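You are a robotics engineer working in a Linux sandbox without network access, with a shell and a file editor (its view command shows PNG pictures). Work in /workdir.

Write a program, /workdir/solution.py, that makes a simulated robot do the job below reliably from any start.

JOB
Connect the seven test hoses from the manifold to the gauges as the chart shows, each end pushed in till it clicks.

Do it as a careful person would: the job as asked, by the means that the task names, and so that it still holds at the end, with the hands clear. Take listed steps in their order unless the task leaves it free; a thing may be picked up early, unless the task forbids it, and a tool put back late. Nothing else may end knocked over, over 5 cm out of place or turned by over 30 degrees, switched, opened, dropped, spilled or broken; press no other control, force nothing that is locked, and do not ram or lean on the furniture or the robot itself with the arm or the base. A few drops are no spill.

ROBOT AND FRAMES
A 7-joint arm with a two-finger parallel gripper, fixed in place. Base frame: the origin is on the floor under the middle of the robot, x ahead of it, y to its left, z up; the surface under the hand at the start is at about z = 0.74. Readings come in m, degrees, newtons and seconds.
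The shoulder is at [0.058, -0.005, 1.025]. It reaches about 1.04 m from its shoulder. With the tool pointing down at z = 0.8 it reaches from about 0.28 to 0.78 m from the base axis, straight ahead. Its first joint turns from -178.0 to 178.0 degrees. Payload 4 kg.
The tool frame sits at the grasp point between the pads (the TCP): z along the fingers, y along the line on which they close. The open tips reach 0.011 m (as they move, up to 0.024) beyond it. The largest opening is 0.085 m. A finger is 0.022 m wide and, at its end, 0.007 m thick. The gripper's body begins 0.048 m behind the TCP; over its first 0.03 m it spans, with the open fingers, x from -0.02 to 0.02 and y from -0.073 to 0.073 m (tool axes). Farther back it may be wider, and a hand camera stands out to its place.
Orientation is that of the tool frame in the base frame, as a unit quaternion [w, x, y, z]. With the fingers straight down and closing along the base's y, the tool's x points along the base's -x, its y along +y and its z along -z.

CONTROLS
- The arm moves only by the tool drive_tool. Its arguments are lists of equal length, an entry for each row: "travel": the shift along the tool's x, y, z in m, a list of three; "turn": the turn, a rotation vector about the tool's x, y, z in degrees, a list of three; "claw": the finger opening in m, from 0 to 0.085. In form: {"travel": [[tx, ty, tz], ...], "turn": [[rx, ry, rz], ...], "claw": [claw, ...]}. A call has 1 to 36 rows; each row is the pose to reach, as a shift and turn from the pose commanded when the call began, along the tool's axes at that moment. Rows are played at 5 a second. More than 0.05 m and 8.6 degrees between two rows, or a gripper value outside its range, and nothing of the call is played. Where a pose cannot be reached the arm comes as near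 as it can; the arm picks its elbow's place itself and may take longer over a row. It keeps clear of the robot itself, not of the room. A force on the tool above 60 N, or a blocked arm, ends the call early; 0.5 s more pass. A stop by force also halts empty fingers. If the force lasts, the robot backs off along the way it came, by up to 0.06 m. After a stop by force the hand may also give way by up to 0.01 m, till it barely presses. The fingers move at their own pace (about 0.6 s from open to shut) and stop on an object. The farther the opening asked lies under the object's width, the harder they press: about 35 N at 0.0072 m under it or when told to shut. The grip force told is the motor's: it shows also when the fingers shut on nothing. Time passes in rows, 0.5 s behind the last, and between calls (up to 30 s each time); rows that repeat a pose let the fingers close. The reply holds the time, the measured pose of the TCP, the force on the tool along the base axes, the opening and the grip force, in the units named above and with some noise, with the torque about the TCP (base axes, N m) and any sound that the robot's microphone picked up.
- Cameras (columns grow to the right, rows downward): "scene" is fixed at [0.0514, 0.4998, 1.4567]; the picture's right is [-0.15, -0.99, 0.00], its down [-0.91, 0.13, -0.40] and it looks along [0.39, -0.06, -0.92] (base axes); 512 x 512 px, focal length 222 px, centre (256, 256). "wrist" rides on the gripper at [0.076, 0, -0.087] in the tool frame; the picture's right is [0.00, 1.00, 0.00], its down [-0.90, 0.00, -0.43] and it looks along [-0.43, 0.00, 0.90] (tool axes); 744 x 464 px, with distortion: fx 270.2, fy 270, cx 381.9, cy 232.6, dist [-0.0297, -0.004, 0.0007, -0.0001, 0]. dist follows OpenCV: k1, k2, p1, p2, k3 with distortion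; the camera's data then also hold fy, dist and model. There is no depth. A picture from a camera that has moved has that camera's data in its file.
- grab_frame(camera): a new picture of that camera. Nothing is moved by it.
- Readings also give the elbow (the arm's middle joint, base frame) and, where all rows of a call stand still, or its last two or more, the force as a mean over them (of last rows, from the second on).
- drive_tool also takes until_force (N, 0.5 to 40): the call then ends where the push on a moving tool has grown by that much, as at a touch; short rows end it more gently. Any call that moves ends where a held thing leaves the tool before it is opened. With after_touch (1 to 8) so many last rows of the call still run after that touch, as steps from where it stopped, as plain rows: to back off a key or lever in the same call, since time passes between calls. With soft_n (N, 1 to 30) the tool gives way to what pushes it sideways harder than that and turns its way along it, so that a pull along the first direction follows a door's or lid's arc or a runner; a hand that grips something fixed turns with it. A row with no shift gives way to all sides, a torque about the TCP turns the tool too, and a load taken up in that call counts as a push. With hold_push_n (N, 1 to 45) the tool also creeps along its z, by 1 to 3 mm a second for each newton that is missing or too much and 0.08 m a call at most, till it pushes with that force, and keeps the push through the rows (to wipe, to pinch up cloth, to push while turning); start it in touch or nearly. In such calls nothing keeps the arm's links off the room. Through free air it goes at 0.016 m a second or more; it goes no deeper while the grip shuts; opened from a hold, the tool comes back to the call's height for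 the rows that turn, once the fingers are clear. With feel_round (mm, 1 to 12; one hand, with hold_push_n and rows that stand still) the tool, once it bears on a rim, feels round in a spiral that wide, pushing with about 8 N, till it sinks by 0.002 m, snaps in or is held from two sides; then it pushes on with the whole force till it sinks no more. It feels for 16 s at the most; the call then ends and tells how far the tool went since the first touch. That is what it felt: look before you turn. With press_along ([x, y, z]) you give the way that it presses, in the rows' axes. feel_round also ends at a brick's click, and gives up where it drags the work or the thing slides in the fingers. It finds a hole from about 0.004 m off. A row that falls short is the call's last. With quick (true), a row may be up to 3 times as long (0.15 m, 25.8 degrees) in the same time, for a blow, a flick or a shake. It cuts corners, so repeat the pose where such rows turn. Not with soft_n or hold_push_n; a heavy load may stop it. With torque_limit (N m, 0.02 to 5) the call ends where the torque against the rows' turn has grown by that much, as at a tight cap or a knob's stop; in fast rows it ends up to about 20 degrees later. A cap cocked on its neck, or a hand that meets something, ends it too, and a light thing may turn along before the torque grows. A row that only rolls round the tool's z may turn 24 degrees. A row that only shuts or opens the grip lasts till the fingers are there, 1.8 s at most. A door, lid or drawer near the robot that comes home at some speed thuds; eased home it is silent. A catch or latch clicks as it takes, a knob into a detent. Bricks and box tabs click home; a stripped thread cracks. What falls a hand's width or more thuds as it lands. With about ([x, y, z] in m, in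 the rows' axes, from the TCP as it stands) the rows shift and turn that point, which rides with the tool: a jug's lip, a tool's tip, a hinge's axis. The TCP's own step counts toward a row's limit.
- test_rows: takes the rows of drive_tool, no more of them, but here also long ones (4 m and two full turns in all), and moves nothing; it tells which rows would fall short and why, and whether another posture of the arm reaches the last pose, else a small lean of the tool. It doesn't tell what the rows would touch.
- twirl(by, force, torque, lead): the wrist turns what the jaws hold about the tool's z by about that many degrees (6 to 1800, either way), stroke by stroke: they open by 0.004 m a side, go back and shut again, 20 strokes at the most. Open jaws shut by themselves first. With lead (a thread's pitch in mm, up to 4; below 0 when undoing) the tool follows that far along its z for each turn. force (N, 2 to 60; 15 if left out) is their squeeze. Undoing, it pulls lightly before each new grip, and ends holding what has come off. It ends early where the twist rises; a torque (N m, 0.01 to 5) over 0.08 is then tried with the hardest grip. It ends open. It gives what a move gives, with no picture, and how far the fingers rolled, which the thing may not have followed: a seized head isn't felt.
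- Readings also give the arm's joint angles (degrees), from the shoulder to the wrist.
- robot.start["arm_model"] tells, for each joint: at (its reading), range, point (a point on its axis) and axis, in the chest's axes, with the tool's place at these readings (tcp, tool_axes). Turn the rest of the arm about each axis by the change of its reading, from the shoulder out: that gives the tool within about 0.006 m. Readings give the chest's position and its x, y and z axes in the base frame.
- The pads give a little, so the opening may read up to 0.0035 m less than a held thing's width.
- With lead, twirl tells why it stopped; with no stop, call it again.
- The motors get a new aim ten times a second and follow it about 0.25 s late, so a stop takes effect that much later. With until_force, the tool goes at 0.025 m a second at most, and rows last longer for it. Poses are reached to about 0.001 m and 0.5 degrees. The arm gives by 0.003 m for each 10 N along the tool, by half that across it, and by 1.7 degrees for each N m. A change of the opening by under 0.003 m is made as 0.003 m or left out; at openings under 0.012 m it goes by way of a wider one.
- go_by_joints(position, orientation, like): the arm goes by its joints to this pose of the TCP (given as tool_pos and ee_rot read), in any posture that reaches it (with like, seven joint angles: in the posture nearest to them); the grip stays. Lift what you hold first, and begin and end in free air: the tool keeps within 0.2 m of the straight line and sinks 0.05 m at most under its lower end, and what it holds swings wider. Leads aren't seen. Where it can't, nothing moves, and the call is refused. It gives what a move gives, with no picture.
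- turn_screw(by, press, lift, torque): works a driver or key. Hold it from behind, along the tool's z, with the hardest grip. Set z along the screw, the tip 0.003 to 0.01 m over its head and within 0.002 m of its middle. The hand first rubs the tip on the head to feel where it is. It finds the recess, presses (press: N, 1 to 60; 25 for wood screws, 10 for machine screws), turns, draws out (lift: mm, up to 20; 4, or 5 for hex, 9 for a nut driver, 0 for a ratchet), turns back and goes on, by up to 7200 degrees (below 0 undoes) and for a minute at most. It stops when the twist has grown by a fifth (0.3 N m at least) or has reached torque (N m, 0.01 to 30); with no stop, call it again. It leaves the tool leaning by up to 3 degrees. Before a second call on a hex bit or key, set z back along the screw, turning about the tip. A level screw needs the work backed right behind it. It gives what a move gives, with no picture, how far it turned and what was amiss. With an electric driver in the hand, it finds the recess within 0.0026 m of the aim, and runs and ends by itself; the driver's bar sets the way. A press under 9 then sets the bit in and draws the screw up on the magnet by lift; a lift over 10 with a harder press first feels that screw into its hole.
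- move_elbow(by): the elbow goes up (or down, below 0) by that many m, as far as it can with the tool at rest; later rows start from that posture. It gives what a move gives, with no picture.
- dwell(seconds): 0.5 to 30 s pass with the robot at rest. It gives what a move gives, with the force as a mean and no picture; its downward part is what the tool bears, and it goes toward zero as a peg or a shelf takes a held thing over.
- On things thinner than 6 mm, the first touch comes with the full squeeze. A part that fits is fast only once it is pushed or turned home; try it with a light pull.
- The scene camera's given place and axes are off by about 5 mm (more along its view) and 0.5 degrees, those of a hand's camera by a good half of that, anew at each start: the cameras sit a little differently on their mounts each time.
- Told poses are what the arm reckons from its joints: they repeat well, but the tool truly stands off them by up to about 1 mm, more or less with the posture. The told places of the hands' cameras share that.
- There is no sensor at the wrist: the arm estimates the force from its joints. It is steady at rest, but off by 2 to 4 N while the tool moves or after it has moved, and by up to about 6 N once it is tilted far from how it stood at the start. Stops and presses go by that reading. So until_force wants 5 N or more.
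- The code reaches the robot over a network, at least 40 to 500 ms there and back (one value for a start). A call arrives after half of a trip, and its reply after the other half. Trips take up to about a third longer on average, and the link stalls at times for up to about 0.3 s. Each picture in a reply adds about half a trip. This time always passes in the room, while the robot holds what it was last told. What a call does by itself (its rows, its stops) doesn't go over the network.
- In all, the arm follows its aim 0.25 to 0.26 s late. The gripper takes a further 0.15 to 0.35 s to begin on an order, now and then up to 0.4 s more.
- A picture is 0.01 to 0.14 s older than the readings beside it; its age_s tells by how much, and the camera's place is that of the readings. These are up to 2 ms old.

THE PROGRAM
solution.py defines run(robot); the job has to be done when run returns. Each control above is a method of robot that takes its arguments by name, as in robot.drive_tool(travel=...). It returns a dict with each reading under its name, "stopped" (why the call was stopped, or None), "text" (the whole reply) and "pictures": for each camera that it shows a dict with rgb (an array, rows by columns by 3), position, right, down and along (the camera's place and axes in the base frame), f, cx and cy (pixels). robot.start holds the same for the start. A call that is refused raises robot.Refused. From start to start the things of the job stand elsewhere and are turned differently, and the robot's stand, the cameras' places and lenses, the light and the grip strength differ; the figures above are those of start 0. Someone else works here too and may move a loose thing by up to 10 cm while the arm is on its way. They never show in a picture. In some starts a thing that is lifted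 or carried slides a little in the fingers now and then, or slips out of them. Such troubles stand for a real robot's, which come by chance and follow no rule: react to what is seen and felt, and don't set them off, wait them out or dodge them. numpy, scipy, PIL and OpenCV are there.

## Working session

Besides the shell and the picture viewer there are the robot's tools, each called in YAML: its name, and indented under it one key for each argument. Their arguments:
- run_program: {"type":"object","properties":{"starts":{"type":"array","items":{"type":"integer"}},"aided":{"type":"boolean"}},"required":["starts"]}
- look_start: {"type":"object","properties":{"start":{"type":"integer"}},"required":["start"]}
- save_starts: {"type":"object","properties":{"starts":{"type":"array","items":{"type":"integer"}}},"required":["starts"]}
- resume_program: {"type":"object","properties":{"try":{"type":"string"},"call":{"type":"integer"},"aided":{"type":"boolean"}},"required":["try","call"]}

Start 0 reads:
time: 0.0
tool_pos: [0.444, 0.1189, 1.0338]
ee_rot: [0.0, 0.0, 1.0, 0.0]
wrist_force: [0.0, 0.0, 0.0]
torque: [0.0, 0.0, 0.0]
opening: 0.0851
grip_force: 0.0
joint angles: [-25.6, 24.9, -62.5, 91.4, 22.5, 77.6, 140.3]
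elbow: [0.2122, -0.0819, 1.4091]
chest position: [-0.0001, -0.0001, 1.0248]
chest axes: [[1.0, 0.0004, 0.0], [-0.0004, 1.0, 0.0], [0.0, 0.0, 1.0]]
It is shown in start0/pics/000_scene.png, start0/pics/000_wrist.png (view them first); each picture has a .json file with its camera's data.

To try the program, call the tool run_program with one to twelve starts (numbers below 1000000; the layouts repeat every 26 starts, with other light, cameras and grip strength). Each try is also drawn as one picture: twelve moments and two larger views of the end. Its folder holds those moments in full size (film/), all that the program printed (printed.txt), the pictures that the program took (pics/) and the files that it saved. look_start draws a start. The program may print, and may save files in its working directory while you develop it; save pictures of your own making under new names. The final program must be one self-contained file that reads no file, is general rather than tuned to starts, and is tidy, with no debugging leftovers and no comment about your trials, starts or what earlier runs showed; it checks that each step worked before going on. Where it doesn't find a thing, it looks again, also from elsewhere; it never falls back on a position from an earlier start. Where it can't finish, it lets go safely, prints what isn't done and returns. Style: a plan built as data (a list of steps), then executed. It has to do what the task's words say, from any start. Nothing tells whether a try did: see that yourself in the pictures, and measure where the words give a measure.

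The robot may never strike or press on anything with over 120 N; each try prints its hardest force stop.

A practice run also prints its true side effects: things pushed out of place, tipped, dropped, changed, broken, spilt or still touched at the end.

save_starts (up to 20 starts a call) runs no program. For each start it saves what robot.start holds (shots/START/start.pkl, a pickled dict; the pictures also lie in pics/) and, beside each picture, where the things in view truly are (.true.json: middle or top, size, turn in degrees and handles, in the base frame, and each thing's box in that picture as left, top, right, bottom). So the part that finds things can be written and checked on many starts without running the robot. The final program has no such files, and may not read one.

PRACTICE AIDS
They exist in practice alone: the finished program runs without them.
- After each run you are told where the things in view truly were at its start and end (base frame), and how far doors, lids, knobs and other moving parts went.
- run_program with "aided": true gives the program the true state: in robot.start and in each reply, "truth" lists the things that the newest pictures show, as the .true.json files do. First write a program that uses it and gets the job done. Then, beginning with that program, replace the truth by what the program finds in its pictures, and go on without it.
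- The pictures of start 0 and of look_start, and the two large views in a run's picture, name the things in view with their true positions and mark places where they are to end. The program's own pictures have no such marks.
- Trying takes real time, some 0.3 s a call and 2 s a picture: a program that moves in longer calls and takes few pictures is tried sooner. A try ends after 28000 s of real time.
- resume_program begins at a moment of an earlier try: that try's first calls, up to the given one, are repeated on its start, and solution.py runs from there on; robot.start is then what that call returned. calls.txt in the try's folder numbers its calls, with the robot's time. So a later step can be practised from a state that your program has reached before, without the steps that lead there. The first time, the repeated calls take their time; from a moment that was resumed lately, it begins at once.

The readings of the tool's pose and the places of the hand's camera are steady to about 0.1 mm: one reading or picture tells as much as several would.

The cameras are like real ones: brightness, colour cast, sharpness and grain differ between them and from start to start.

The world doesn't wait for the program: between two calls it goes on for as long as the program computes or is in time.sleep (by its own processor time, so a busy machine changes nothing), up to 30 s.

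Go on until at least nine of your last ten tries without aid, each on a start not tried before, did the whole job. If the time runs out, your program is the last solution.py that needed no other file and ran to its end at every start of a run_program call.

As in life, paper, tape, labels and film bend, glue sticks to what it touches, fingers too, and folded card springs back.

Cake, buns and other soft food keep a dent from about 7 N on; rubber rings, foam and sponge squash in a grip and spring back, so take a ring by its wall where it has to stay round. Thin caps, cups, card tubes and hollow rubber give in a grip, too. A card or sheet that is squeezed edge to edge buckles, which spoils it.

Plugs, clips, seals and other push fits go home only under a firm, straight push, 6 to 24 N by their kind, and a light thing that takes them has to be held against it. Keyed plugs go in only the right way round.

```bash
cd /workdir; ls -laR . | head -50; cat start0/pics/*.json; nproc; free -g; python3 -c "import cv2, numpy, scipy; print(cv2.__version__, numpy.__version__, scipy.__version__)"; python3 --version; pip list 2>/dev/null
```

```text
.:
total 16
drwxr-xr-x  4 agent agent 4096 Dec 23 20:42 .
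drwxr-xr-x 22 root  root  4096 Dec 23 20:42 ..
drwxr-xr-x  2 agent agent 4096 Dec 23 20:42 pics
drwxr-xr-x  3 agent agent 4096 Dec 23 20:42 start0

./pics:
total 8
drwxr-xr-x 2 agent agent 4096 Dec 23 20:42 .
drwxr-xr-x 4 agent agent 4096 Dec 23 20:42 ..

./start0:
total 12
drwxr-xr-x 3 agent agent 4096 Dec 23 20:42 .
drwxr-xr-x 4 agent agent 4096 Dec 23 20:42 ..
drwxr-xr-x 2 agent agent 4096 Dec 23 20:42 pics

./start0/pics:
total 864
drwxr-xr-x 2 agent agent   4096 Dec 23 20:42 .
drwxr-xr-x 3 agent agent   4096 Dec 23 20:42 ..
-rw-r--r-- 1 agent agent    199 Jan  1  1970 000_scene.json
-rw-r--r-- 1 agent agent 369791 Jan  1  1970 000_scene.png
-rw-r--r-- 1 agent agent    275 Jan  1  1970 000_wrist.json
-rw-r--r-- 1 agent agent 495278 Jan  1  1970 000_wrist.png
{"position": [0.0514, 0.4998, 1.4567], "right": [-0.1457, -0.9893, 0.0], "down": [-0.9073, 0.1336, -0.3987], "along": [0.3945, -0.0581, -0.9171], "f": 222.3, "cx": 256.0, "cy": 256.0, "age_s": 0.107}{"position": [0.367, 0.1189, 1.1206], "right": [0.0007, 1.0, -0.0003], "down": [0.9025, -0.0005, 0.4306], "along": [0.4306, -0.0005, -0.9025], "f": 270.2, "cx": 381.9, "cy": 232.6, "fy": 270.0, "dist": [-0.0297, -0.004, 0.0007, -0.0001, 0], "model": "radial", "age_s": 0.122}2
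               total        used        free      shared  buff/cache   available
Mem:               3           0           3           0           0           3
Swap:              0           0           0
4.12.0 2.3.5 1.16.1
Python 3.13.15
```

View /workdir/start0/pics/000_scene.png

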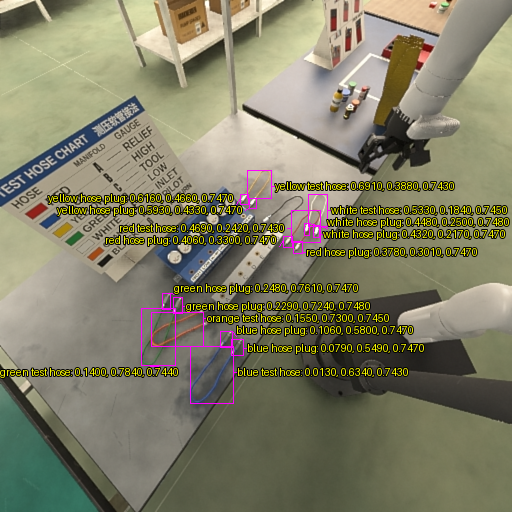

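View /workdir/start0/pics/000_wrist.png

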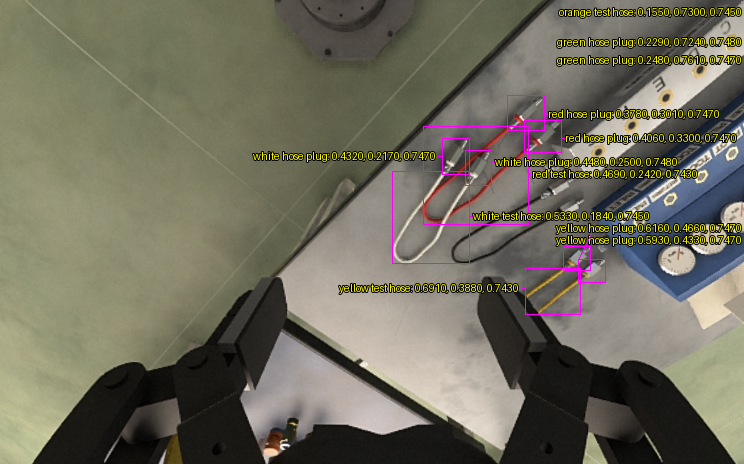

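save_starts:
  starts: [0,1,2,3,4,5,6,7,8,9,10,11,12]

```text
shots/0: start.pkl, pics/000_scene.true.json, pics/000_wrist.true.json
shots/1: start.pkl, pics/000_scene.true.json, pics/000_wrist.true.json
shots/2: start.pkl, pics/000_scene.true.json, pics/000_wrist.true.json
shots/3: start.pkl, pics/000_scene.true.json, pics/000_wrist.true.json
shots/4: start.pkl, pics/000_scene.true.json, pics/000_wrist.true.json
shots/5: start.pkl, pics/000_scene.true.json, pics/000_wrist.true.json
shots/6: start.pkl, pics/000_scene.true.json, pics/000_wrist.true.json
shots/7: start.pkl, pics/000_scene.true.json, pics/000_wrist.true.json
shots/8: start.pkl, pics/000_scene.true.json, pics/000_wrist.true.json
shots/9: start.pkl, pics/000_scene.true.json, pics/000_wrist.true.json
shots/10: start.pkl, pics/000_scene.true.json, pics/000_wrist.true.json
shots/11: start.pkl, pics/000_scene.true.json, pics/000_wrist.true.json
shots/12: start.pkl, pics/000_scene.true.json, pics/000_wrist.true.json
```

look_start:
  start: 1

```text
time: 0.0
tool_pos: [0.4775, 0.1276, 0.9919]
ee_rot: [0.001, 0.0, 1.0, 0.0]
wrist_force: [0.0, 0.0, 0.0]
torque: [0.0, 0.0, 0.0]
opening: 0.0853
grip_force: 0.1
joint angles: [-15.4, 27.7, -48.8, 90.8, 21.7, 71.3, 142.9]
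elbow: [0.2431, -0.0578, 1.3988]
chest position: [0.0003, -0.0, 1.0247]
chest axes: [[1.0, 0.0004, 0.0], [-0.0004, 1.0, 0.0], [0.0, 0.0, 1.0]]
pictures: runs/002_start1/pics/000_scene.png, runs/002_start1/pics/000_wrist.png
```

```bash
cd /workdir; ls -R shots/0 runs; cat shots/0/pics/000_scene.true.json; echo; cat shots/0/pics/000_wrist.true.json; echo; python3 -c "
import pickle
d=pickle.load(open('shots/0/start.pkl','rb'))
for k,v in d.items():
    if k=='pictures':
        for c,p in v.items(): print(c,{a:(b if a!='rgb' else b.shape) for a,b in p.items()})
    else: print(k,v)
"
```

```text
runs:
002_start1

runs/002_start1:
pics

runs/002_start1/pics:
000_scene.json
000_scene.png
000_wrist.json
000_wrist.png

shots/0:
pics
start.pkl

shots/0/pics:
000_scene.json
000_scene.png
000_scene.true.json
000_wrist.json
000_wrist.png
000_wrist.true.json
{"time_s": 0.0, "things": [{"name": "red test hose", "centre": [0.469, 0.242, 0.743], "corners": [[0.53, 0.197, 0.742], [0.423, 0.314, 0.747], [0.395, 0.285, 0.747], [0.511, 0.182, 0.742]], "top_z": 0.747, "box": [291, 210, 320, 242]}, {"name": "red hose plug", "centre": [0.378, 0.301, 0.747], "size": [0.015, 0.017, 0.05], "yaw": 126.0, "tilt": 90, "foot_top_z": [0.74, 0.755], "box": [293, 241, 302, 253]}, {"name": "red hose plug", "centre": [0.406, 0.33, 0.747], "size": [0.015, 0.017, 0.05], "yaw": 141.0, "tilt": 90, "foot_top_z": [0.74, 0.755], "box": [283, 236, 292, 247]}, {"name": "blue test hose", "centre": [0.013, 0.634, 0.743], "corners": [[0.088, 0.595, 0.747], [-0.026, 0.691, 0.742], [-0.046, 0.67, 0.742], [0.062, 0.565, 0.747]], "top_z": 0.747, "box": [190, 346, 233, 403]}, {"name": "blue hose plug", "centre": [0.079, 0.549, 0.747], "size": [0.015, 0.017, 0.05], "yaw": 139.0, "tilt": 90, "foot_top_z": [0.74, 0.755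], "box": [231, 339, 243, 355]}, {"name": "blue hose plug", "centre": [0.106, 0.58, 0.747], "size": [0.015, 0.017, 0.05], "yaw": 147.0, "tilt": 90, "foot_top_z": [0.74, 0.755], "box": [220, 331, 232, 347]}, {"name": "yellow test hose", "centre": [0.691, 0.388, 0.743], "corners": [[0.757, 0.365, 0.742], [0.635, 0.452, 0.747], [0.611, 0.42, 0.747], [0.74, 0.338, 0.742]], "top_z": 0.747, "box": [247, 170, 271, 198]}, {"name": "yellow hose plug", "centre": [0.593, 0.433, 0.747], "size": [0.015, 0.017, 0.05], "yaw": 148.0, "tilt": 90, "foot_top_z": [0.74, 0.755], "box": [249, 198, 256, 208]}, {"name": "yellow hose plug", "centre": [0.616, 0.466, 0.747], "size": [0.015, 0.017, 0.05], "yaw": 145.0, "tilt": 90, "foot_top_z": [0.74, 0.755], "box": [240, 194, 248, 204]}, {"name": "green test hose", "centre": [0.14, 0.784, 0.744], "corners": [[0.227, 0.77, 0.747], [0.08, 0.827, 0.742], [0.069, 0.8, 0.742], [0.207, 0.733, 0.749]], "top_z": 0.749, "box": [141, 308, 175, 365]}, {"name": "green hose plug", "centre": [0.229, 0.724, 0.748], "size": [0.015, 0.017, 0.05], "yaw": -22.0, "tilt": 88, "foot_top_z": [0.739, 0.757], "box": [173, 297, 182, 313]}, {"name": "green hose plug", "centre": [0.248, 0.761, 0.747], "size": [0.015, 0.017, 0.05], "yaw": 175.0, "tilt": 90, "foot_top_z": [0.74, 0.755], "box": [162, 293, 170, 309]}, {"name": "white test hose", "centre": [0.533, 0.184, 0.745], "corners": [[0.599, 0.164, 0.744], [0.468, 0.239, 0.749], [0.452, 0.206, 0.747], [0.585, 0.139, 0.742]], "top_z": 0.749, "box": [308, 194, 327, 226]}, {"name": "white hose plug", "centre": [0.432, 0.217, 0.747], "size": [0.015, 0.017, 0.05], "yaw": 90.0, "tilt": 90, "foot_top_z": [0.74, 0.755], "box": [313, 225, 319, 237]}, {"name": "white hose plug", "centre": [0.448, 0.25, 0.748], "size": [0.015, 0.017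, 0.05], "yaw": -27.0, "tilt": 88, "foot_top_z": [0.74, 0.756], "box": [304, 223, 309, 235]}, {"name": "orange test hose", "centre": [0.155, 0.73, 0.745], "corners": [[0.148, 0.799, 0.745], [0.118, 0.79, 0.748], [0.159, 0.645, 0.747], [0.198, 0.655, 0.747]], "top_z": 0.748, "box": [151, 312, 203, 346]}]}
{"time_s": 0.0, "things": [{"name": "red test hose", "centre": [0.469, 0.242, 0.743], "corners": [[0.53, 0.197, 0.742], [0.423, 0.314, 0.747], [0.395, 0.285, 0.747], [0.511, 0.182, 0.742]], "top_z": 0.747, "box": [423, 126, 528, 224]}, {"name": "red hose plug", "centre": [0.378, 0.301, 0.747], "size": [0.015, 0.017, 0.05], "yaw": 126.0, "tilt": 90, "foot_top_z": [0.74, 0.755], "box": [507, 95, 544, 130]}, {"name": "red hose plug", "centre": [0.406, 0.33, 0.747], "size": [0.015, 0.017, 0.05], "yaw": 141.0, "tilt": 90, "foot_top_z": [0.74, 0.755], "box": [524, 120, 561, 152]}, {"name": "blue test hose", "centre": [0.013, 0.634, 0.743], "corners": [[0.088, 0.595, 0.747], [-0.026, 0.691, 0.742], [-0.046, 0.67, 0.742], [0.062, 0.565, 0.747]], "top_z": 0.747}, {"name": "blue hose plug", "centre": [0.079, 0.549, 0.747], "size": [0.015, 0.017, 0.05], "yaw": 139.0, "tilt": 90, "foot_top_z": [0.74, 0.755]}, {"name": "blue hose plug", "centre": [0.106, 0.58, 0.747], "size": [0.015, 0.017, 0.05], "yaw": 147.0, "tilt": 90, "foot_top_z": [0.74, 0.755]}, {"name": "yellow test hose", "centre": [0.691, 0.388, 0.743], "corners": [[0.757, 0.365, 0.742], [0.635, 0.452, 0.747], [0.611, 0.42, 0.747], [0.74, 0.338, 0.742]], "top_z": 0.747, "box": [525, 268, 580, 314]}, {"name": "yellow hose plug", "centre": [0.593, 0.433, 0.747], "size": [0.015, 0.017, 0.05], "yaw": 148.0, "tilt": 90, "foot_top_z": [0.74, 0.755], "box": [563, 246, 590, 270]}, {"name": "yellow hose plug", "centre": [0.616, 0.466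, 0.747], "size": [0.015, 0.017, 0.05], "yaw": 145.0, "tilt": 90, "foot_top_z": [0.74, 0.755], "box": [578, 259, 605, 282]}, {"name": "green test hose", "centre": [0.14, 0.784, 0.744], "corners": [[0.227, 0.77, 0.747], [0.08, 0.827, 0.742], [0.069, 0.8, 0.742], [0.207, 0.733, 0.749]], "top_z": 0.749}, {"name": "green hose plug", "centre": [0.229, 0.724, 0.748], "size": [0.015, 0.017, 0.05], "yaw": -22.0, "tilt": 88, "foot_top_z": [0.739, 0.757], "box": [775, 19, 795, 63]}, {"name": "green hose plug", "centre": [0.248, 0.761, 0.747], "size": [0.015, 0.017, 0.05], "yaw": 175.0, "tilt": 90, "foot_top_z": [0.74, 0.755], "box": [789, 43, 803, 75]}, {"name": "white test hose", "centre": [0.533, 0.184, 0.745], "corners": [[0.599, 0.164, 0.744], [0.468, 0.239, 0.749], [0.452, 0.206, 0.747], [0.585, 0.139, 0.742]], "top_z": 0.749, "box": [392, 171, 469, 263]}, {"name": "white hose plug", "centre": [0.432, 0.217, 0.747], "size": [0.015, 0.017, 0.05], "yaw": 90.0, "tilt": 90, "foot_top_z": [0.74, 0.755], "box": [442, 138, 469, 174]}, {"name": "white hose plug", "centre": [0.448, 0.25, 0.748], "size": [0.015, 0.017, 0.05], "yaw": -27.0, "tilt": 88, "foot_top_z": [0.74, 0.756], "box": [465, 150, 491, 185]}, {"name": "orange test hose", "centre": [0.155, 0.73, 0.745], "corners": [[0.148, 0.799, 0.745], [0.118, 0.79, 0.748], [0.159, 0.645, 0.747], [0.198, 0.655, 0.747]], "top_z": 0.748, "box": [754, -2, 770, 28]}]}
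stopped None
text time: 0.0
tool_pos: [0.444, 0.1189, 1.0338]
ee_rot: [0.0, 0.0, 1.0, 0.0]
wrist_force: [0.0, 0.0, 0.0]
torque: [0.0, 0.0, 0.0]
opening: 0.0851
grip_force: 0.0
joint angles: [-25.6, 24.9, -62.5, 91.4, 22.5, 77.6, 140.3]
elbow: [0.2122, -0.0819, 1.4091]
chest position: [-0.0001, -0.0001, 1.0248]
chest axes: [[1.0, 0.0004, 0.0], [-0.0004, 1.0, 0.0], [0.0, 0.0, 1.0]]
time 0.0
tool_pos [0.444, 0.1189, 1.0338]
ee_rot [0.0, 0.0, 1.0, 0.0]
wrist_force [0.0, 0.0, 0.0]
torque [0.0, 0.0, 0.0]
opening 0.0851
grip_force 0.0
joint angles [-25.6, 24.9, -62.5, 91.4, 22.5, 77.6, 140.3]
elbow [0.2122, -0.0819, 1.4091]
chest position [-0.0001, -0.0001, 1.0248]
chest axes [[1.0, 0.0004, 0.0], [-0.0004, 1.0, 0.0], [0.0, 0.0, 1.0]]
scene {'position': array([0.0514, 0.4998, 1.4567]), 'right': array([-0.1457, -0.9893,  0.    ]), 'down': array([-0.9073,  0.1336, -0.3987]), 'along': array([ 0.3945, -0.0581, -0.9171]), 'f': 222.3, 'cx': 256.0, 'cy': 256.0, 'age_s': 0.107, 'rgb': (512, 512, 3)}
wrist {'position': array([0.367 , 0.1189, 1.1206]), 'right': array([ 7.e-04,  1.e+00, -3.e-04]), 'down': array([ 9.025e-01, -5.000e-04,  4.306e-01]), 'along': array([ 4.306e-01, -5.000e-04, -9.025e-01]), 'f': 270.2, 'cx': 381.9, 'cy': 232.6, 'fy': 270.0, 'dist': array([-0.0297, -0.004 ,  0.0007, -0.0001,  0.    ]), 'model': 'radial', 'age_s': 0.122, 'rgb': (464, 744, 3)}
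arm_model {'at': [-25.61, 24.95, -62.54, 91.36, 22.53, 77.55, 140.33], 'range': [[-175.0, 175.0], [-126.0, 126.0], [-175.0, 175.0], [2.0, 145.0], [-175.0, 175.0], [-117.0, 117.0], [-175.0, 175.0]], 'point': [[0.06, 0.0, -0.1284], [0.0577, -0.0048, 0.0], [0.1349, -0.0489, 0.1908], [0.2116, -0.0824, 0.3839], [0.3648, 0.0524, 0.3413], [0.4443, 0.1186, 0.3184], [0.4441, 0.1187, 0.1509]], 'axis': [[0.0, 0.0, 1.0], [0.4322, 0.9018, 0.0], [-0.3803, 0.1823, -0.9067], [-0.5262, 0.7636, 0.3742], [-0.7513, -0.6236, 0.216], [-0.6387, 0.7695, 0.0001], [0.0005, 0.0002, 1.0]], 'slides': [False, False, False, False, False, False, False], 'tcp': [0.444, 0.1187, 0.0089], 'tool_axes': [[-1.0, -0.0004, 0.0005], [-0.0004, 1.0, -0.0002], [-0.0005, -0.0002, -1.0]]}
```

View /workdir/runs/002_start1/pics/000_scene.png

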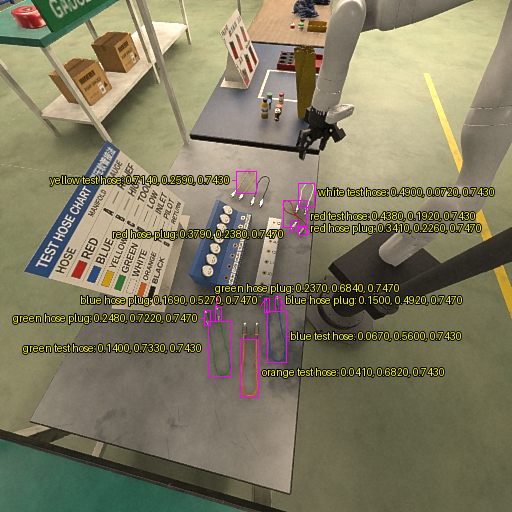

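```bash
cd /workdir; mkdir -p v; python3 -c "
import cv2, numpy as np
ims=[cv2.imread(f'shots/{i}/pics/000_scene.png') for i in range(12)]
cv2.imwrite('v/sc_a.png',np.vstack([np.hstack(ims[0:3]),np.hstack(ims[3:6])]))
cv2.imwrite('v/sc_b.png',np.vstack([np.hstack(ims[6:9]),np.hstack(ims[9:12])]))
cv2.imwrite('v/s0.png',cv2.resize(ims[0][80:420,0:340],None,fx=4,fy=4,interpolation=cv2.INTER_CUBIC))
w=cv2.imread('shots/0/pics/000_wrist.png')
cv2.imwrite('v/w0.png',cv2.resize(w[0:340,380:744],None,fx=4,fy=4,interpolation=cv2.INTER_CUBIC))
"
```

```text
(no output)
```

View /workdir/v/sc_a.png

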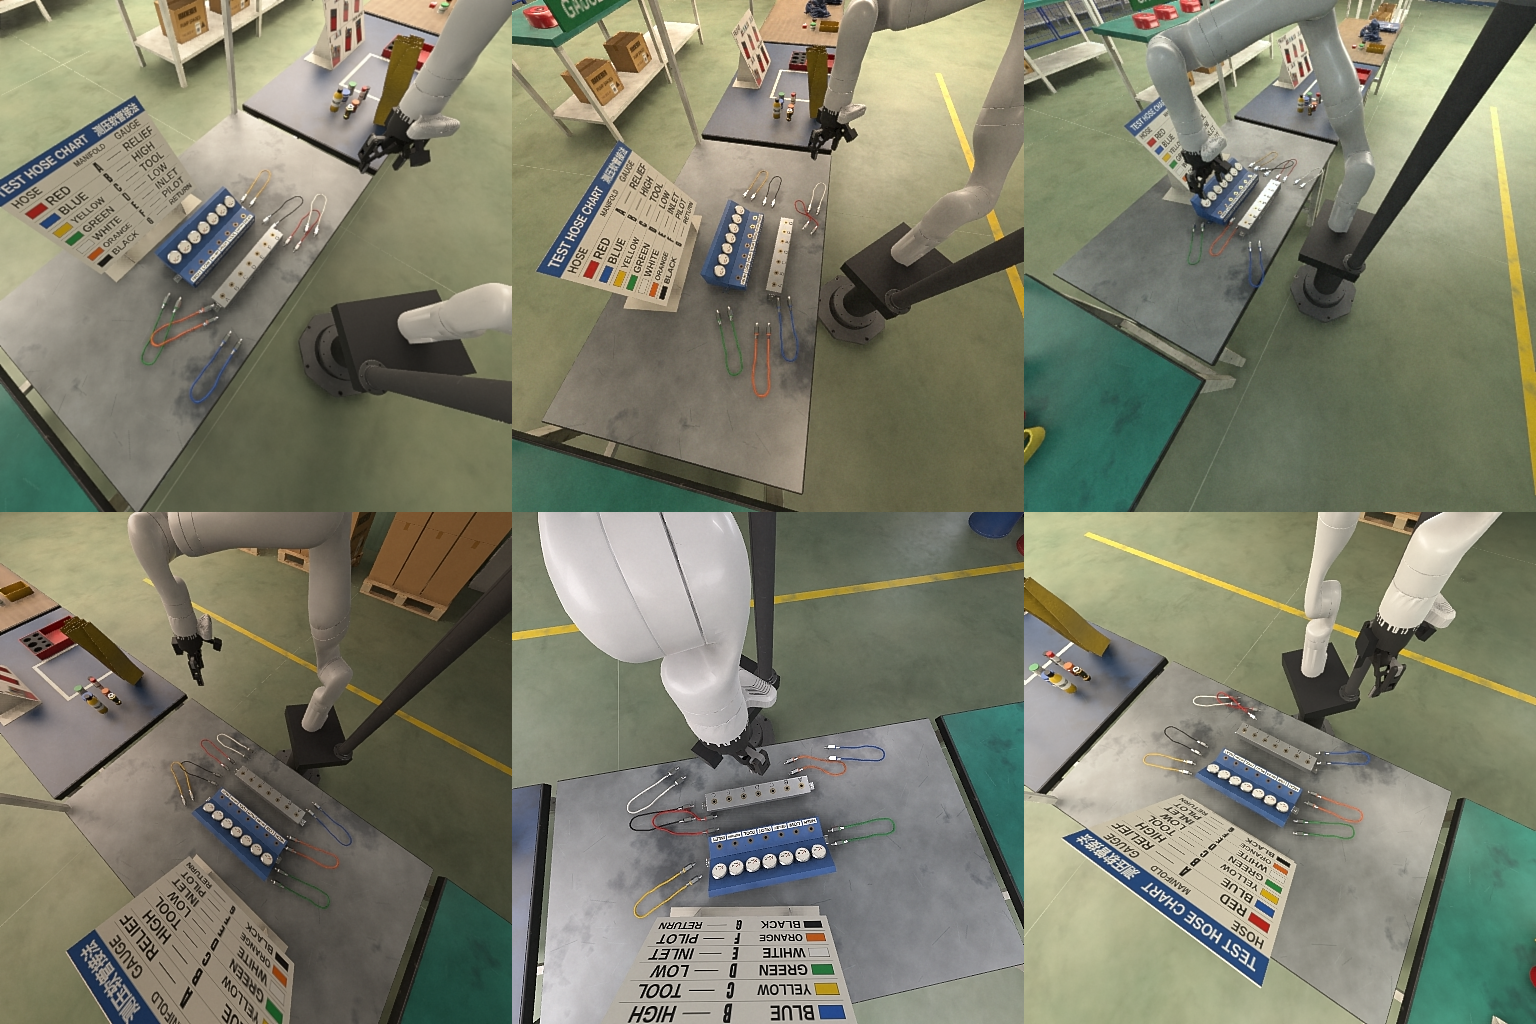

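View /workdir/v/sc_b.png

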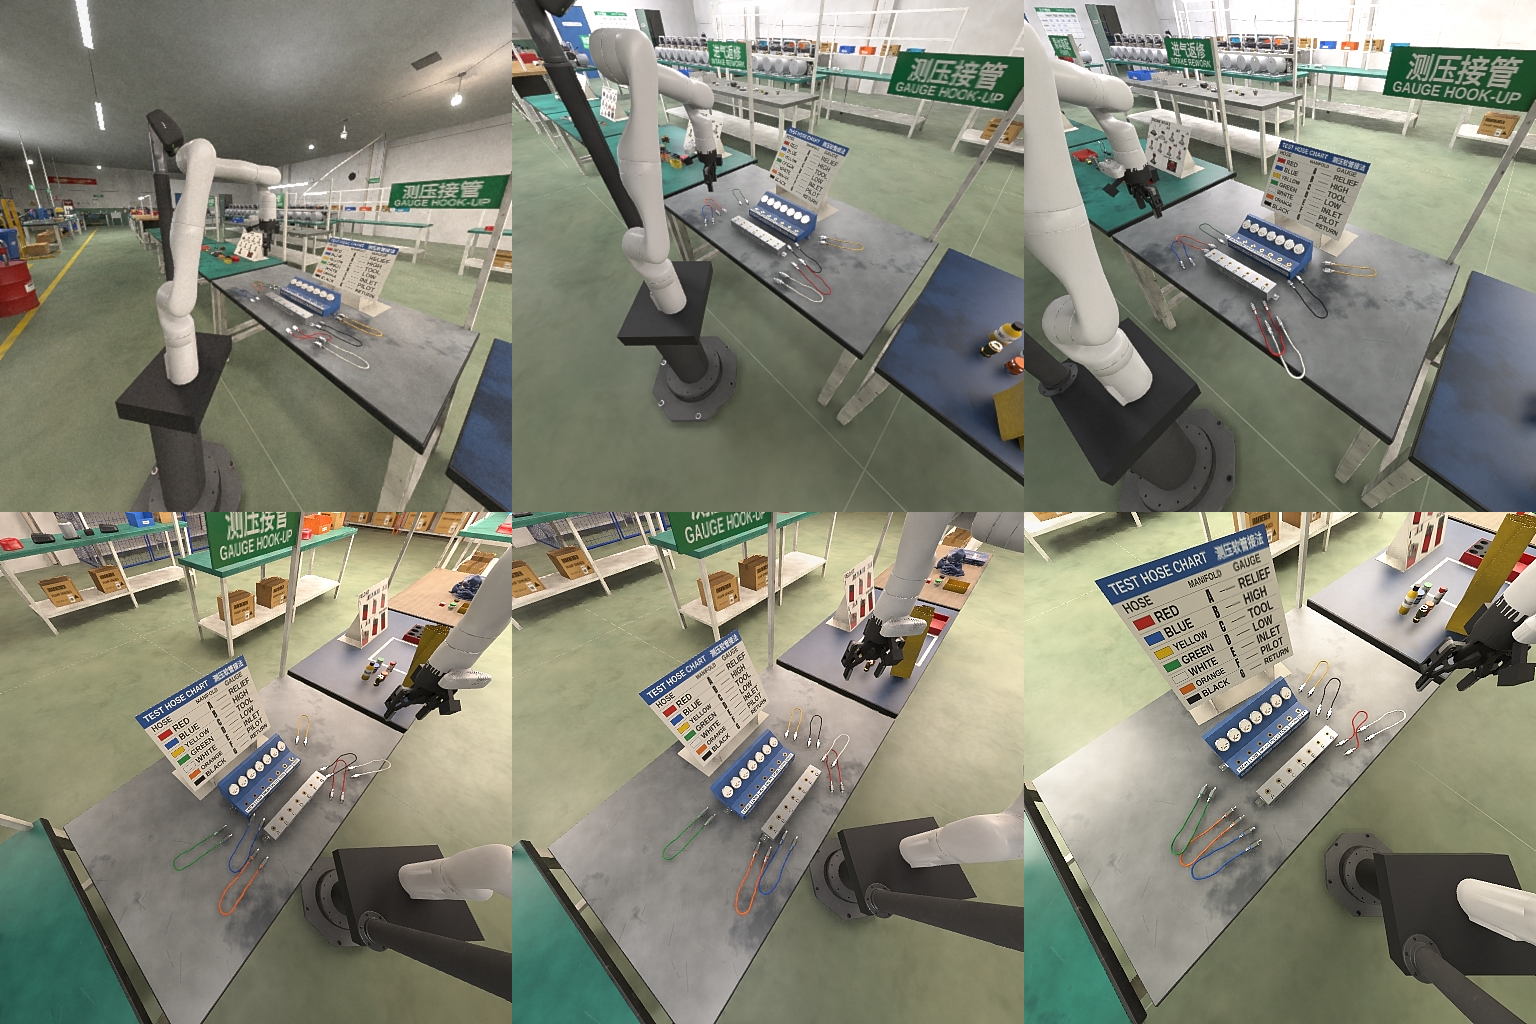

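View /workdir/v/s0.png

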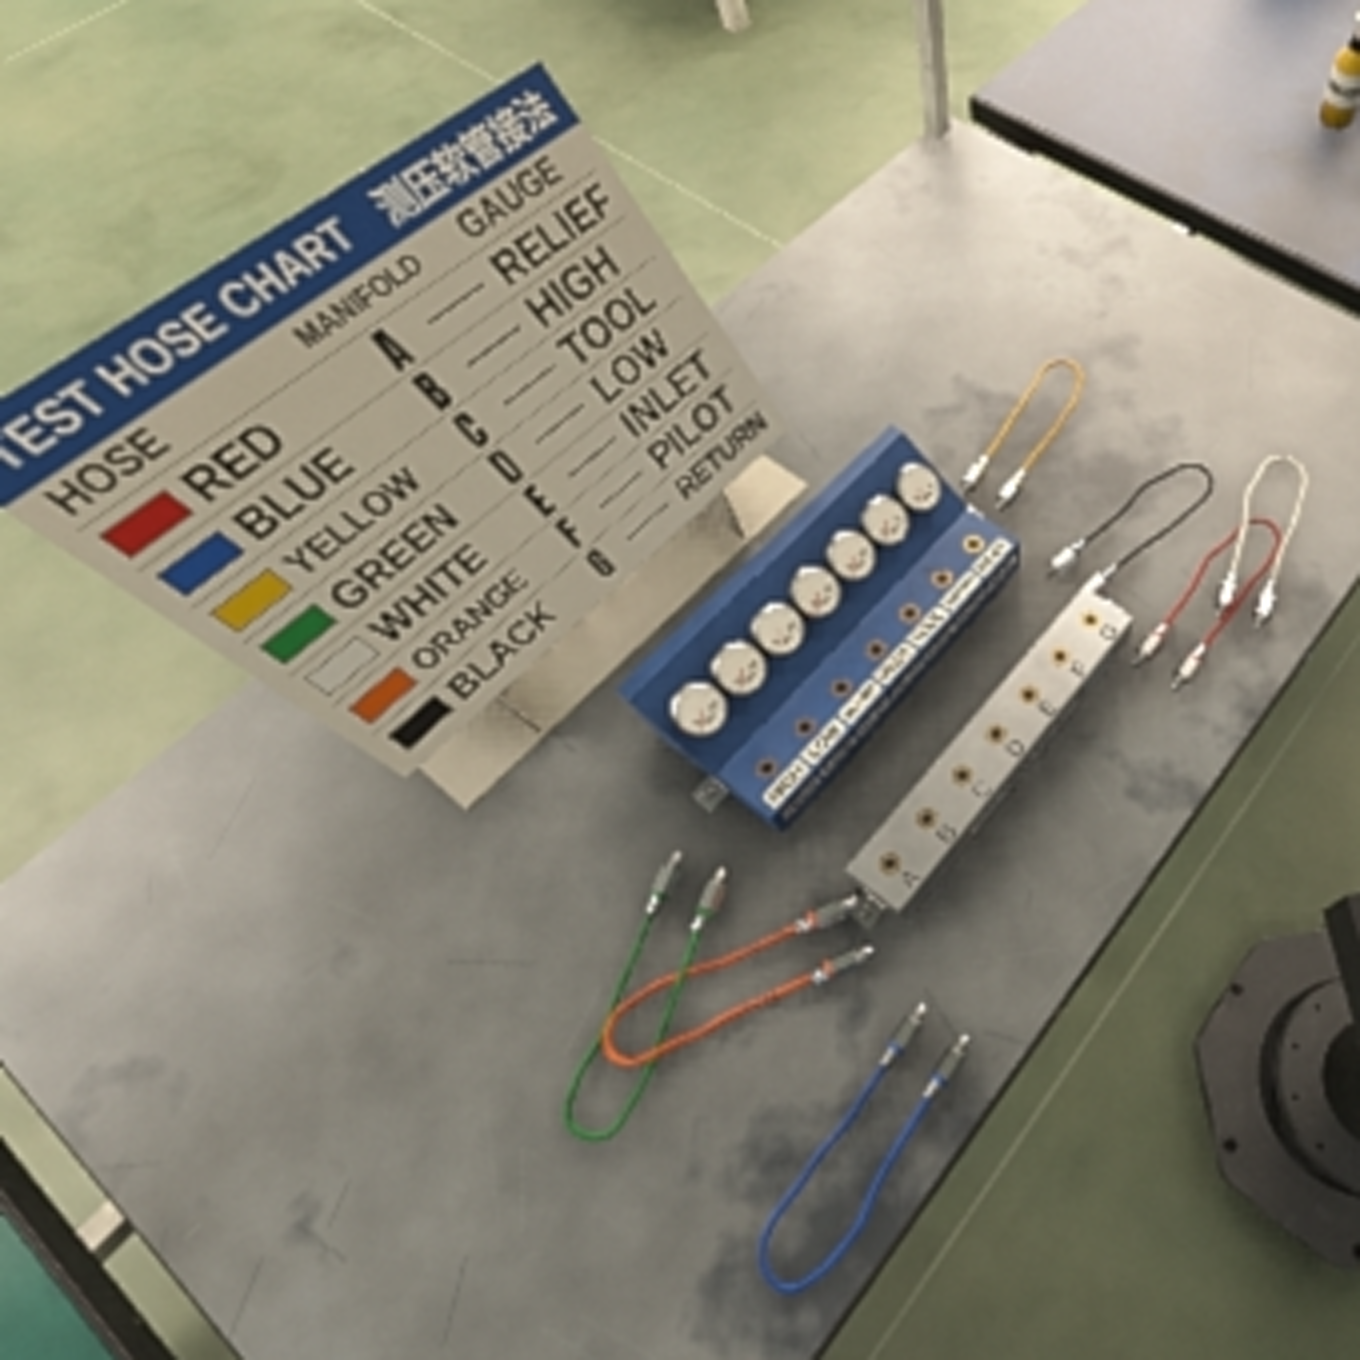

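View /workdir/v/w0.png

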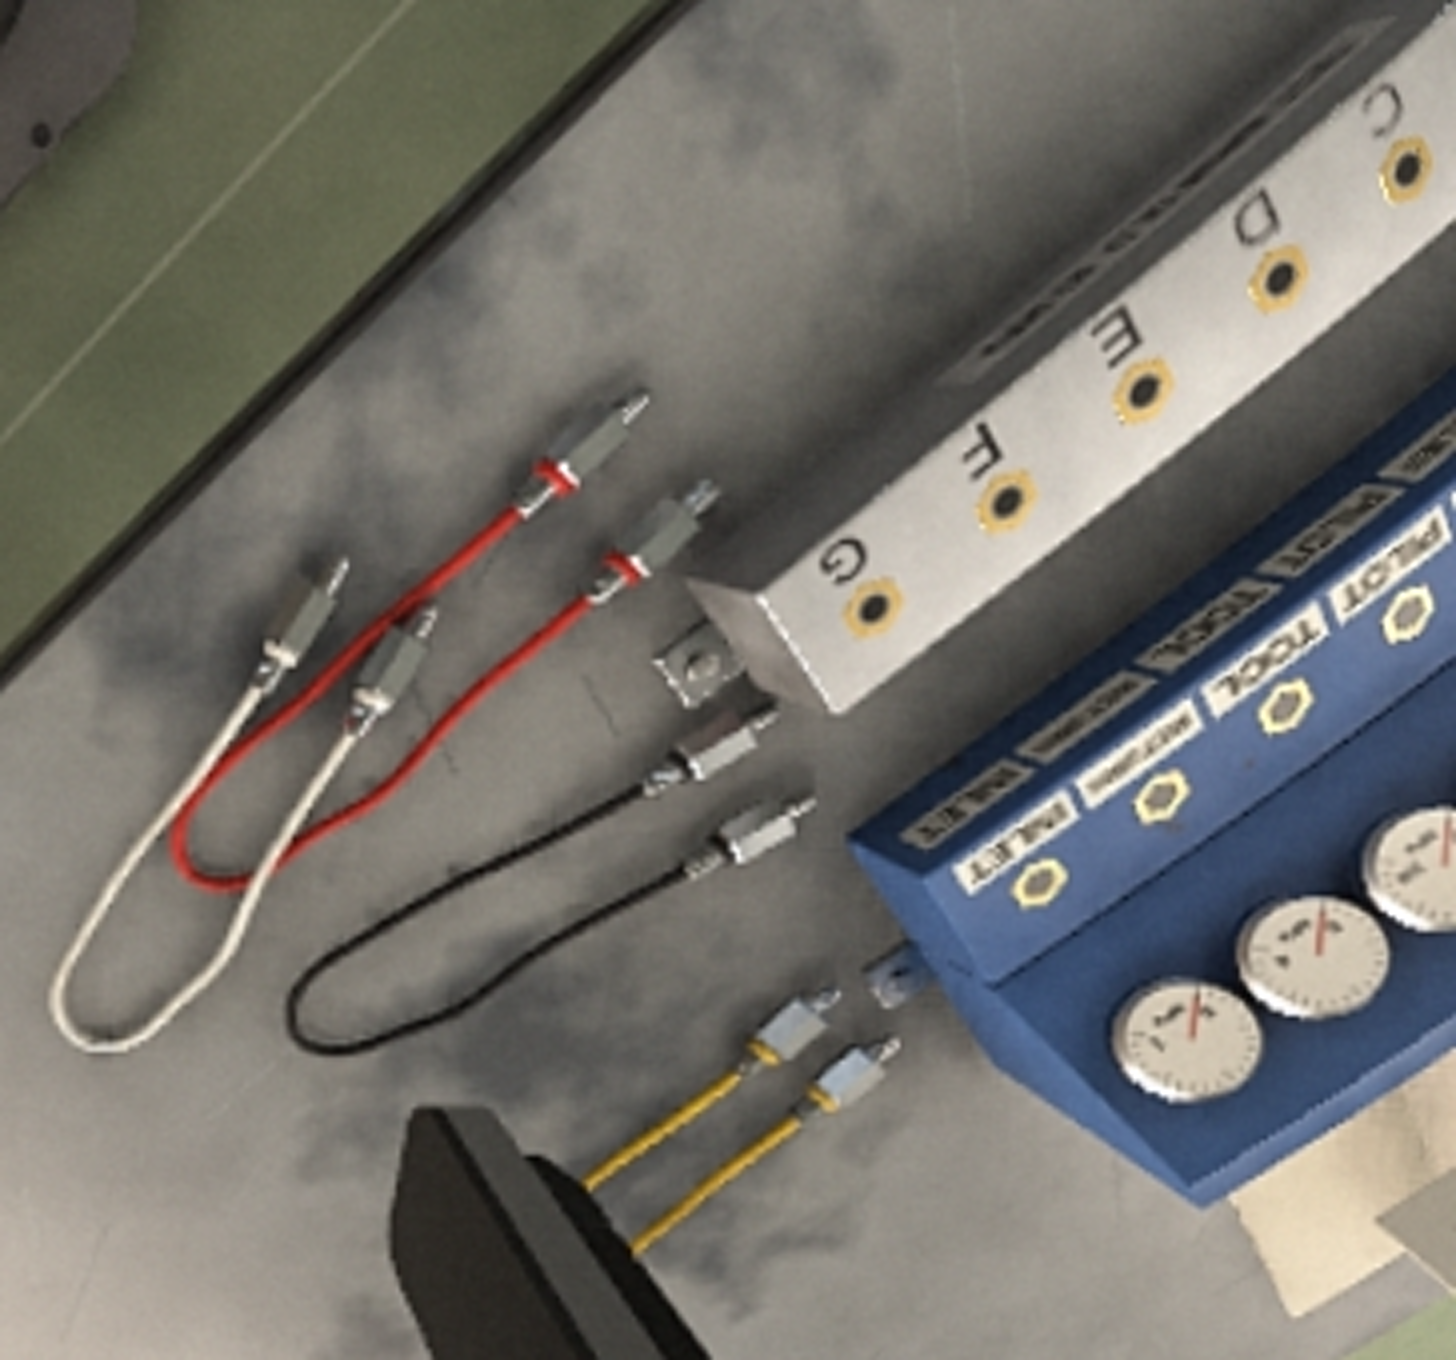

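save_starts:
  starts: [13,14,15,16,17,18,19,20,21,22,23,24,25]

```text
shots/13: start.pkl, pics/000_scene.true.json, pics/000_wrist.true.json
shots/14: start.pkl, pics/000_scene.true.json, pics/000_wrist.true.json
shots/15: start.pkl, pics/000_scene.true.json, pics/000_wrist.true.json
shots/16: start.pkl, pics/000_scene.true.json, pics/000_wrist.true.json
shots/17: start.pkl, pics/000_scene.true.json, pics/000_wrist.true.json
shots/18: start.pkl, pics/000_scene.true.json, pics/000_wrist.true.json
shots/19: start.pkl, pics/000_scene.true.json, pics/000_wrist.true.json
shots/20: start.pkl, pics/000_scene.true.json, pics/000_wrist.true.json
shots/21: start.pkl, pics/000_scene.true.json, pics/000_wrist.true.json
shots/22: start.pkl, pics/000_scene.true.json, pics/000_wrist.true.json
shots/23: start.pkl, pics/000_scene.true.json, pics/000_wrist.true.json
shots/24: start.pkl, pics/000_scene.true.json, pics/000_wrist.true.json
shots/25: start.pkl, pics/000_scene.true.json, pics/000_wrist.true.json
```

```bash
cd /workdir; python3 -c "
import pickle, json, numpy as np, glob
names=set()
for i in range(26):
    d=pickle.load(open(f'shots/{i}/start.pkl','rb'))
    s=d['pictures']['scene']; w=d['pictures']['wrist']
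    t=json.load(open(f'shots/{i}/pics/000_scene.true.json'))['things']+json.load(open(f'shots/{i}/pics/000_wrist.true.json'))['things']
    names|={x['name'] for x in t}
    P=np.array([x['centre'] for x in t if 'plug' in x['name']])
    print(i,d['tool_pos'],d['ee_rot'],d['joint angles'],'sc',s['position'],s['f'],'w',w['f'],w['rgb'].shape[:2],'plugs',P.min(0),P.max(0))
print(names)
"
```

```text
0 [0.444, 0.1189, 1.0338] [0.0, 0.0, 1.0, 0.0] [-25.6, 24.9, -62.5, 91.4, 22.5, 77.6, 140.3] sc [0.0514 0.4998 1.4567] 222.3 w 270.2 (464, 744) plugs [0.079 0.217 0.747] [0.616 0.761 0.748]
1 [0.4775, 0.1276, 0.9919] [0.001, 0.0, 1.0, 0.0] [-15.4, 27.7, -48.8, 90.8, 21.7, 71.3, 142.9] sc [0.0513 0.6491 1.4567] 203.8 w 270.2 (464, 744) plugs [0.15  0.144 0.747] [0.674 0.722 0.747]
2 [0.48, 0.2553, 0.9932] [0.001, 0.0, 1.0, 0.001] [17.3, 29.1, -22.4, 80.1, 11.2, 72.9, 139.5] sc [0.0508 0.6483 1.4568] 205.4 w 270.2 (464, 744) plugs [ 0.296 -0.192  0.747] [0.632 0.293 0.748]
3 [0.5374, -0.0798, 1.0046] [0.0, 0.0, 1.0, 0.0] [15.4, 28.8, 40.5, 81.9, -18.8, 76.1, -153.9] sc [0.3998 0.4987 1.4567] 171.6 w 270.2 (464, 744) plugs [0.129 0.12  0.747] [0.676 0.658 0.747]
4 [0.3187, 0.3643, 1.0545] [0.0, 0.001, 1.0, 0.0] [53.6, 19.2, -1.1, 81.6, 0.4, 79.3, 125.2] sc [0.3992 0.4995 1.4565] 225.2 w 270.2 (464, 744) plugs [0.05  0.132 0.747] [0.633 0.694 0.747]
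5 [0.0965, 0.3636, 1.0767] [0.0, 0.0, 1.0, 0.0] [83.7, 7.6, -0.4, 92.6, 0.0, 79.8, 95.9] sc [0.3997 0.649  1.4565] 199.9 w 270.2 (464, 744) plugs [0.154 0.087 0.747] [0.675 0.664 0.749]
6 [0.3008, 0.3476, 1.0972] [0.0, -0.001, 1.0, 0.001] [59.8, 14.9, 6.4, 79.6, -1.7, 85.5, 126.6] sc [ 0.3994 -0.4966  1.2989] 194.7 w 270.2 (464, 744) plugs [0.195 0.214 0.747] [0.679 0.779 0.747]
7 [0.1776, 0.4242, 0.9933] [0.0, 0.0, 1.0, 0.001] [71.6, 20.7, -3.8, 91.0, 1.4, 68.3, 104.3] sc [ 0.4    -0.4974  1.4574] 232.7 w 270.2 (464, 744) plugs [0.093 0.094 0.747] [0.67  0.686 0.748]
8 [0.374, 0.2674, 1.0229] [0.0, 0.0, 1.0, 0.0] [30.7, 16.3, -12.6, 92.1, 3.7, 72.0, 136.0] sc [ 0.0521 -0.4984  1.4576] 265.6 w 270.2 (464, 744) plugs [ 0.409 -0.192  0.747] [0.777 0.274 0.747]
9 [0.455, 0.066, 1.0663] [0.0, 0.0, 1.0, 0.0] [-34.4, 23.7, -64.4, 86.9, 21.4, 82.9, 149.1] sc [0.0519 0.5    1.4568] 195.9 w 270.2 (464, 744) plugs [0.208 0.071 0.747] [0.642 0.623 0.748]
10 [0.5235, 0.1599, 1.0964] [0.001, 0.0, 1.0, 0.001] [-2.9, 29.5, -40.5, 64.6, 18.7, 91.8, 147.0] sc [0.0517 0.4998 1.4568] 197.5 w 270.2 (464, 744) plugs [0.139 0.171 0.747] [0.603 0.71  0.748]
11 [0.521, 0.1532, 0.9937] [0.0, -0.001, 1.0, 0.0] [-9.5, 34.3, -47.9, 80.6, 25.5, 76.3, 140.7] sc [0.2212 0.5    1.2965] 180.2 w 270.2 (464, 744) plugs [0.19  0.193 0.747] [0.749 0.746 0.747]
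12 [0.4567, -0.0579, 1.0516] [0.001, 0.002, 1.0, 0.0] [119.8, -47.6, 77.3, 92.1, 46.7, 97.9, 139.8] sc [0.2205 0.6483 1.4569] 172.1 w 270.2 (464, 744) plugs [0.318 0.172 0.747] [0.635 0.671 0.748]
13 [0.2748, 0.3162, 1.0369] [0.0, 0.0, 1.0, 0.0] [55.3, 11.1, -0.3, 95.7, 0.1, 73.1, 124.4] sc [0.2202 0.6488 1.2966] 171.6 w 270.2 (464, 744) plugs [0.139 0.142 0.747] [0.672 0.618 0.747]
14 [0.2126, 0.4076, 1.0414] [0.0, 0.0, 1.0, 0.0] [67.4, 18.1, -2.7, 85.6, 0.9, 76.4, 109.9] sc [ 0.4    -0.4972  1.2978] 239.6 w 270.2 (464, 744) plugs [0.158 0.047 0.747] [0.743 0.608 0.747]
15 [0.454, -0.0704, 1.0689] [-0.001, 0.001, 1.0, 0.0] [9.0, 12.8, 24.8, 88.5, -5.4, 79.9, -163.9] sc [ 0.4005 -0.6478  1.4571] 216.0 w 270.2 (464, 744) plugs [ 0.518 -0.221  0.747] [0.859 0.286 0.748]
16 [0.4245, -0.3228, 1.078] [0.0, 0.0, 1.0, 0.0] [-30.0, 24.6, 19.3, 70.0, -7.9, 86.7, -131.9] sc [0.221  0.4974 1.4578] 253.4 w 270.2 (464, 744) plugs [ 0.193 -0.629  0.747] [ 0.766 -0.112  0.747]
17 [-0.0782, -0.3685, 1.0869] [-0.001, -0.002, 1.0, -0.001] [-109.8, 11.1, 1.2, 86.4, -0.2, 82.3, -68.9] sc [ 0.3989 -0.6487  1.4568] 171.6 w 270.2 (464, 744) plugs [ 0.118 -0.768  0.747] [ 0.642 -0.401  0.748]
18 [0.2945, 0.3167, 1.085] [0.001, 0.0, 1.0, 0.0] [50.4, 11.4, -3.7, 86.5, 0.8, 82.1, 125.9] sc [ 0.2207 -0.6469  1.4584] 207.7 w 270.2 (464, 744) plugs [0.187 0.147 0.747] [0.711 0.671 0.747]
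19 [0.3296, 0.3201, 1.0645] [0.0, -0.001, 1.0, 0.0] [48.7, 15.1, -1.3, 85.3, 0.3, 79.6, 130.0] sc [0.3994 0.6487 1.4566] 226.2 w 270.2 (464, 744) plugs [0.057 0.241 0.747] [0.653 0.738 0.748]
20 [0.4904, -0.0116, 1.0603] [0.001, 0.001, 1.0, 0.001] [-45.3, 47.4, -95.6, 82.3, 47.9, 99.1, 137.1] sc [ 0.0518 -0.6475  1.2981] 244.2 w 270.2 (464, 744) plugs [ 0.299 -0.28   0.747] [0.623 0.213 0.747]
21 [0.4596, -0.0001, 1.0633] [0.0, -0.001, 1.0, 0.0] [127.9, -46.5, 77.0, 90.5, 45.7, 99.0, 132.7] sc [0.0515 0.4993 1.4567] 185.8 w 270.2 (464, 744) plugs [0.132 0.252 0.747] [0.601 0.684 0.747]
22 [0.0409, 0.4512, 1.0478] [0.0, -0.001, 1.0, 0.0] [91.4, 20.0, -1.2, 81.6, 0.4, 78.5, 87.4] sc [0.3996 0.6492 1.4565] 215.8 w 270.2 (464, 744) plugs [0.15  0.156 0.747] [0.669 0.736 0.747]
23 [0.2174, 0.4218, 1.0739] [0.0, 0.0, 1.0, 0.0] [71.4, 19.1, 3.0, 78.0, -1.0, 82.9, 111.6] sc [0.3998 0.649  1.4565] 221.0 w 270.2 (464, 744) plugs [0.175 0.105 0.747] [0.728 0.615 0.747]
24 [0.2765, -0.3674, 1.0609] [0.0, 0.0, 1.0, 0.0] [-59.7, 16.2, 0.0, 84.5, 0.0, 79.3, -120.3] sc [ 0.4001 -0.6492  1.2964] 171.6 w 270.2 (464, 744) plugs [ 0.256 -0.686  0.747] [ 0.774 -0.188  0.748]
25 [0.4834, 0.2483, 0.9978] [0.0, 0.0, 1.0, 0.0] [16.6, 28.8, -22.2, 79.6, 10.9, 73.6, 140.7] sc [ 0.3997 -0.6474  1.4575] 225.9 w 270.2 (464, 744) plugs [ 0.288 -0.217  0.747] [0.663 0.326 0.747]
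{'white test hose', 'green hose plug', 'yellow test hose', 'blue test hose', 'blue hose plug', 'orange test hose', 'orange hose plug', 'white hose plug', 'red hose plug', 'yellow hose plug', 'green test hose', 'red test hose'}
```

```bash
cd /workdir; cat > ortho.py <<'EOF'
import pickle, numpy as np, cv2, json
def project(c,P):
    d=P-np.asarray(c['position'])
    z=d@np.asarray(c['along']); x=d@np.asarray(c['right'])/z; y=d@np.asarray(c['down'])/z
    if 'dist' in c:
        k1,k2,p1,p2,k3=c['dist']; r2=np.minimum(x*x+y*y,4)
        s=1+k1*r2+k2*r2*r2+k3*r2**3
        x,y=x*s+2*p1*x*y+p2*(r2+2*x*x),y*s+p1*(r2+2*y*y)+2*p2*x*y
    u=c['f']*x+c['cx']; v=c.get('fy',c['f'])*y+c['cy']
    u=np.where(z>0.005,u,-1e4)
    return np.stack([u,v],-1)
def ortho(c,o,ex,ey,w,h,res):
    X,Y=np.meshgrid((np.arange(w)-w/2)*res,(np.arange(h)-h/2)*res)
    P=o+X[...,None]*ex+Y[...,None]*ey
    uv=project(c,P).astype(np.float32)
    return cv2.remap(c['rgb'],uv[...,0],uv[...,1],cv2.INTER_CUBIC)
EOF
python3 -c "
from ortho import *
ims=[]
for i in range(26):
    d=pickle.load(open(f'shots/{i}/start.pkl','rb'))
    t=json.load(open(f'shots/{i}/pics/000_scene.true.json'))['things']
    P=np.array([x['centre'] for x in t if 'plug' in x['name']])
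    o=P.mean(0); a=np.arctan2(o[1],o[0]); f=np.array([np.cos(a),np.sin(a),0]); r=np.array([np.sin(a),-np.cos(a),0])
    im=ortho(d['pictures']['scene'],o+0.1*f,r,-f,500,380,0.002)
    cv2.putText(im,str(i),(5,25),0,0.8,(255,0,255),2)
    ims.append(im[...,::-1])
ims+= [ims[0]*0]*2
cv2.imwrite('v/o_a.png',np.vstack([np.hstack(ims[12+k*4:12+k*4+4]) for k in range(4)]))
"
```

```text
(no output)
```

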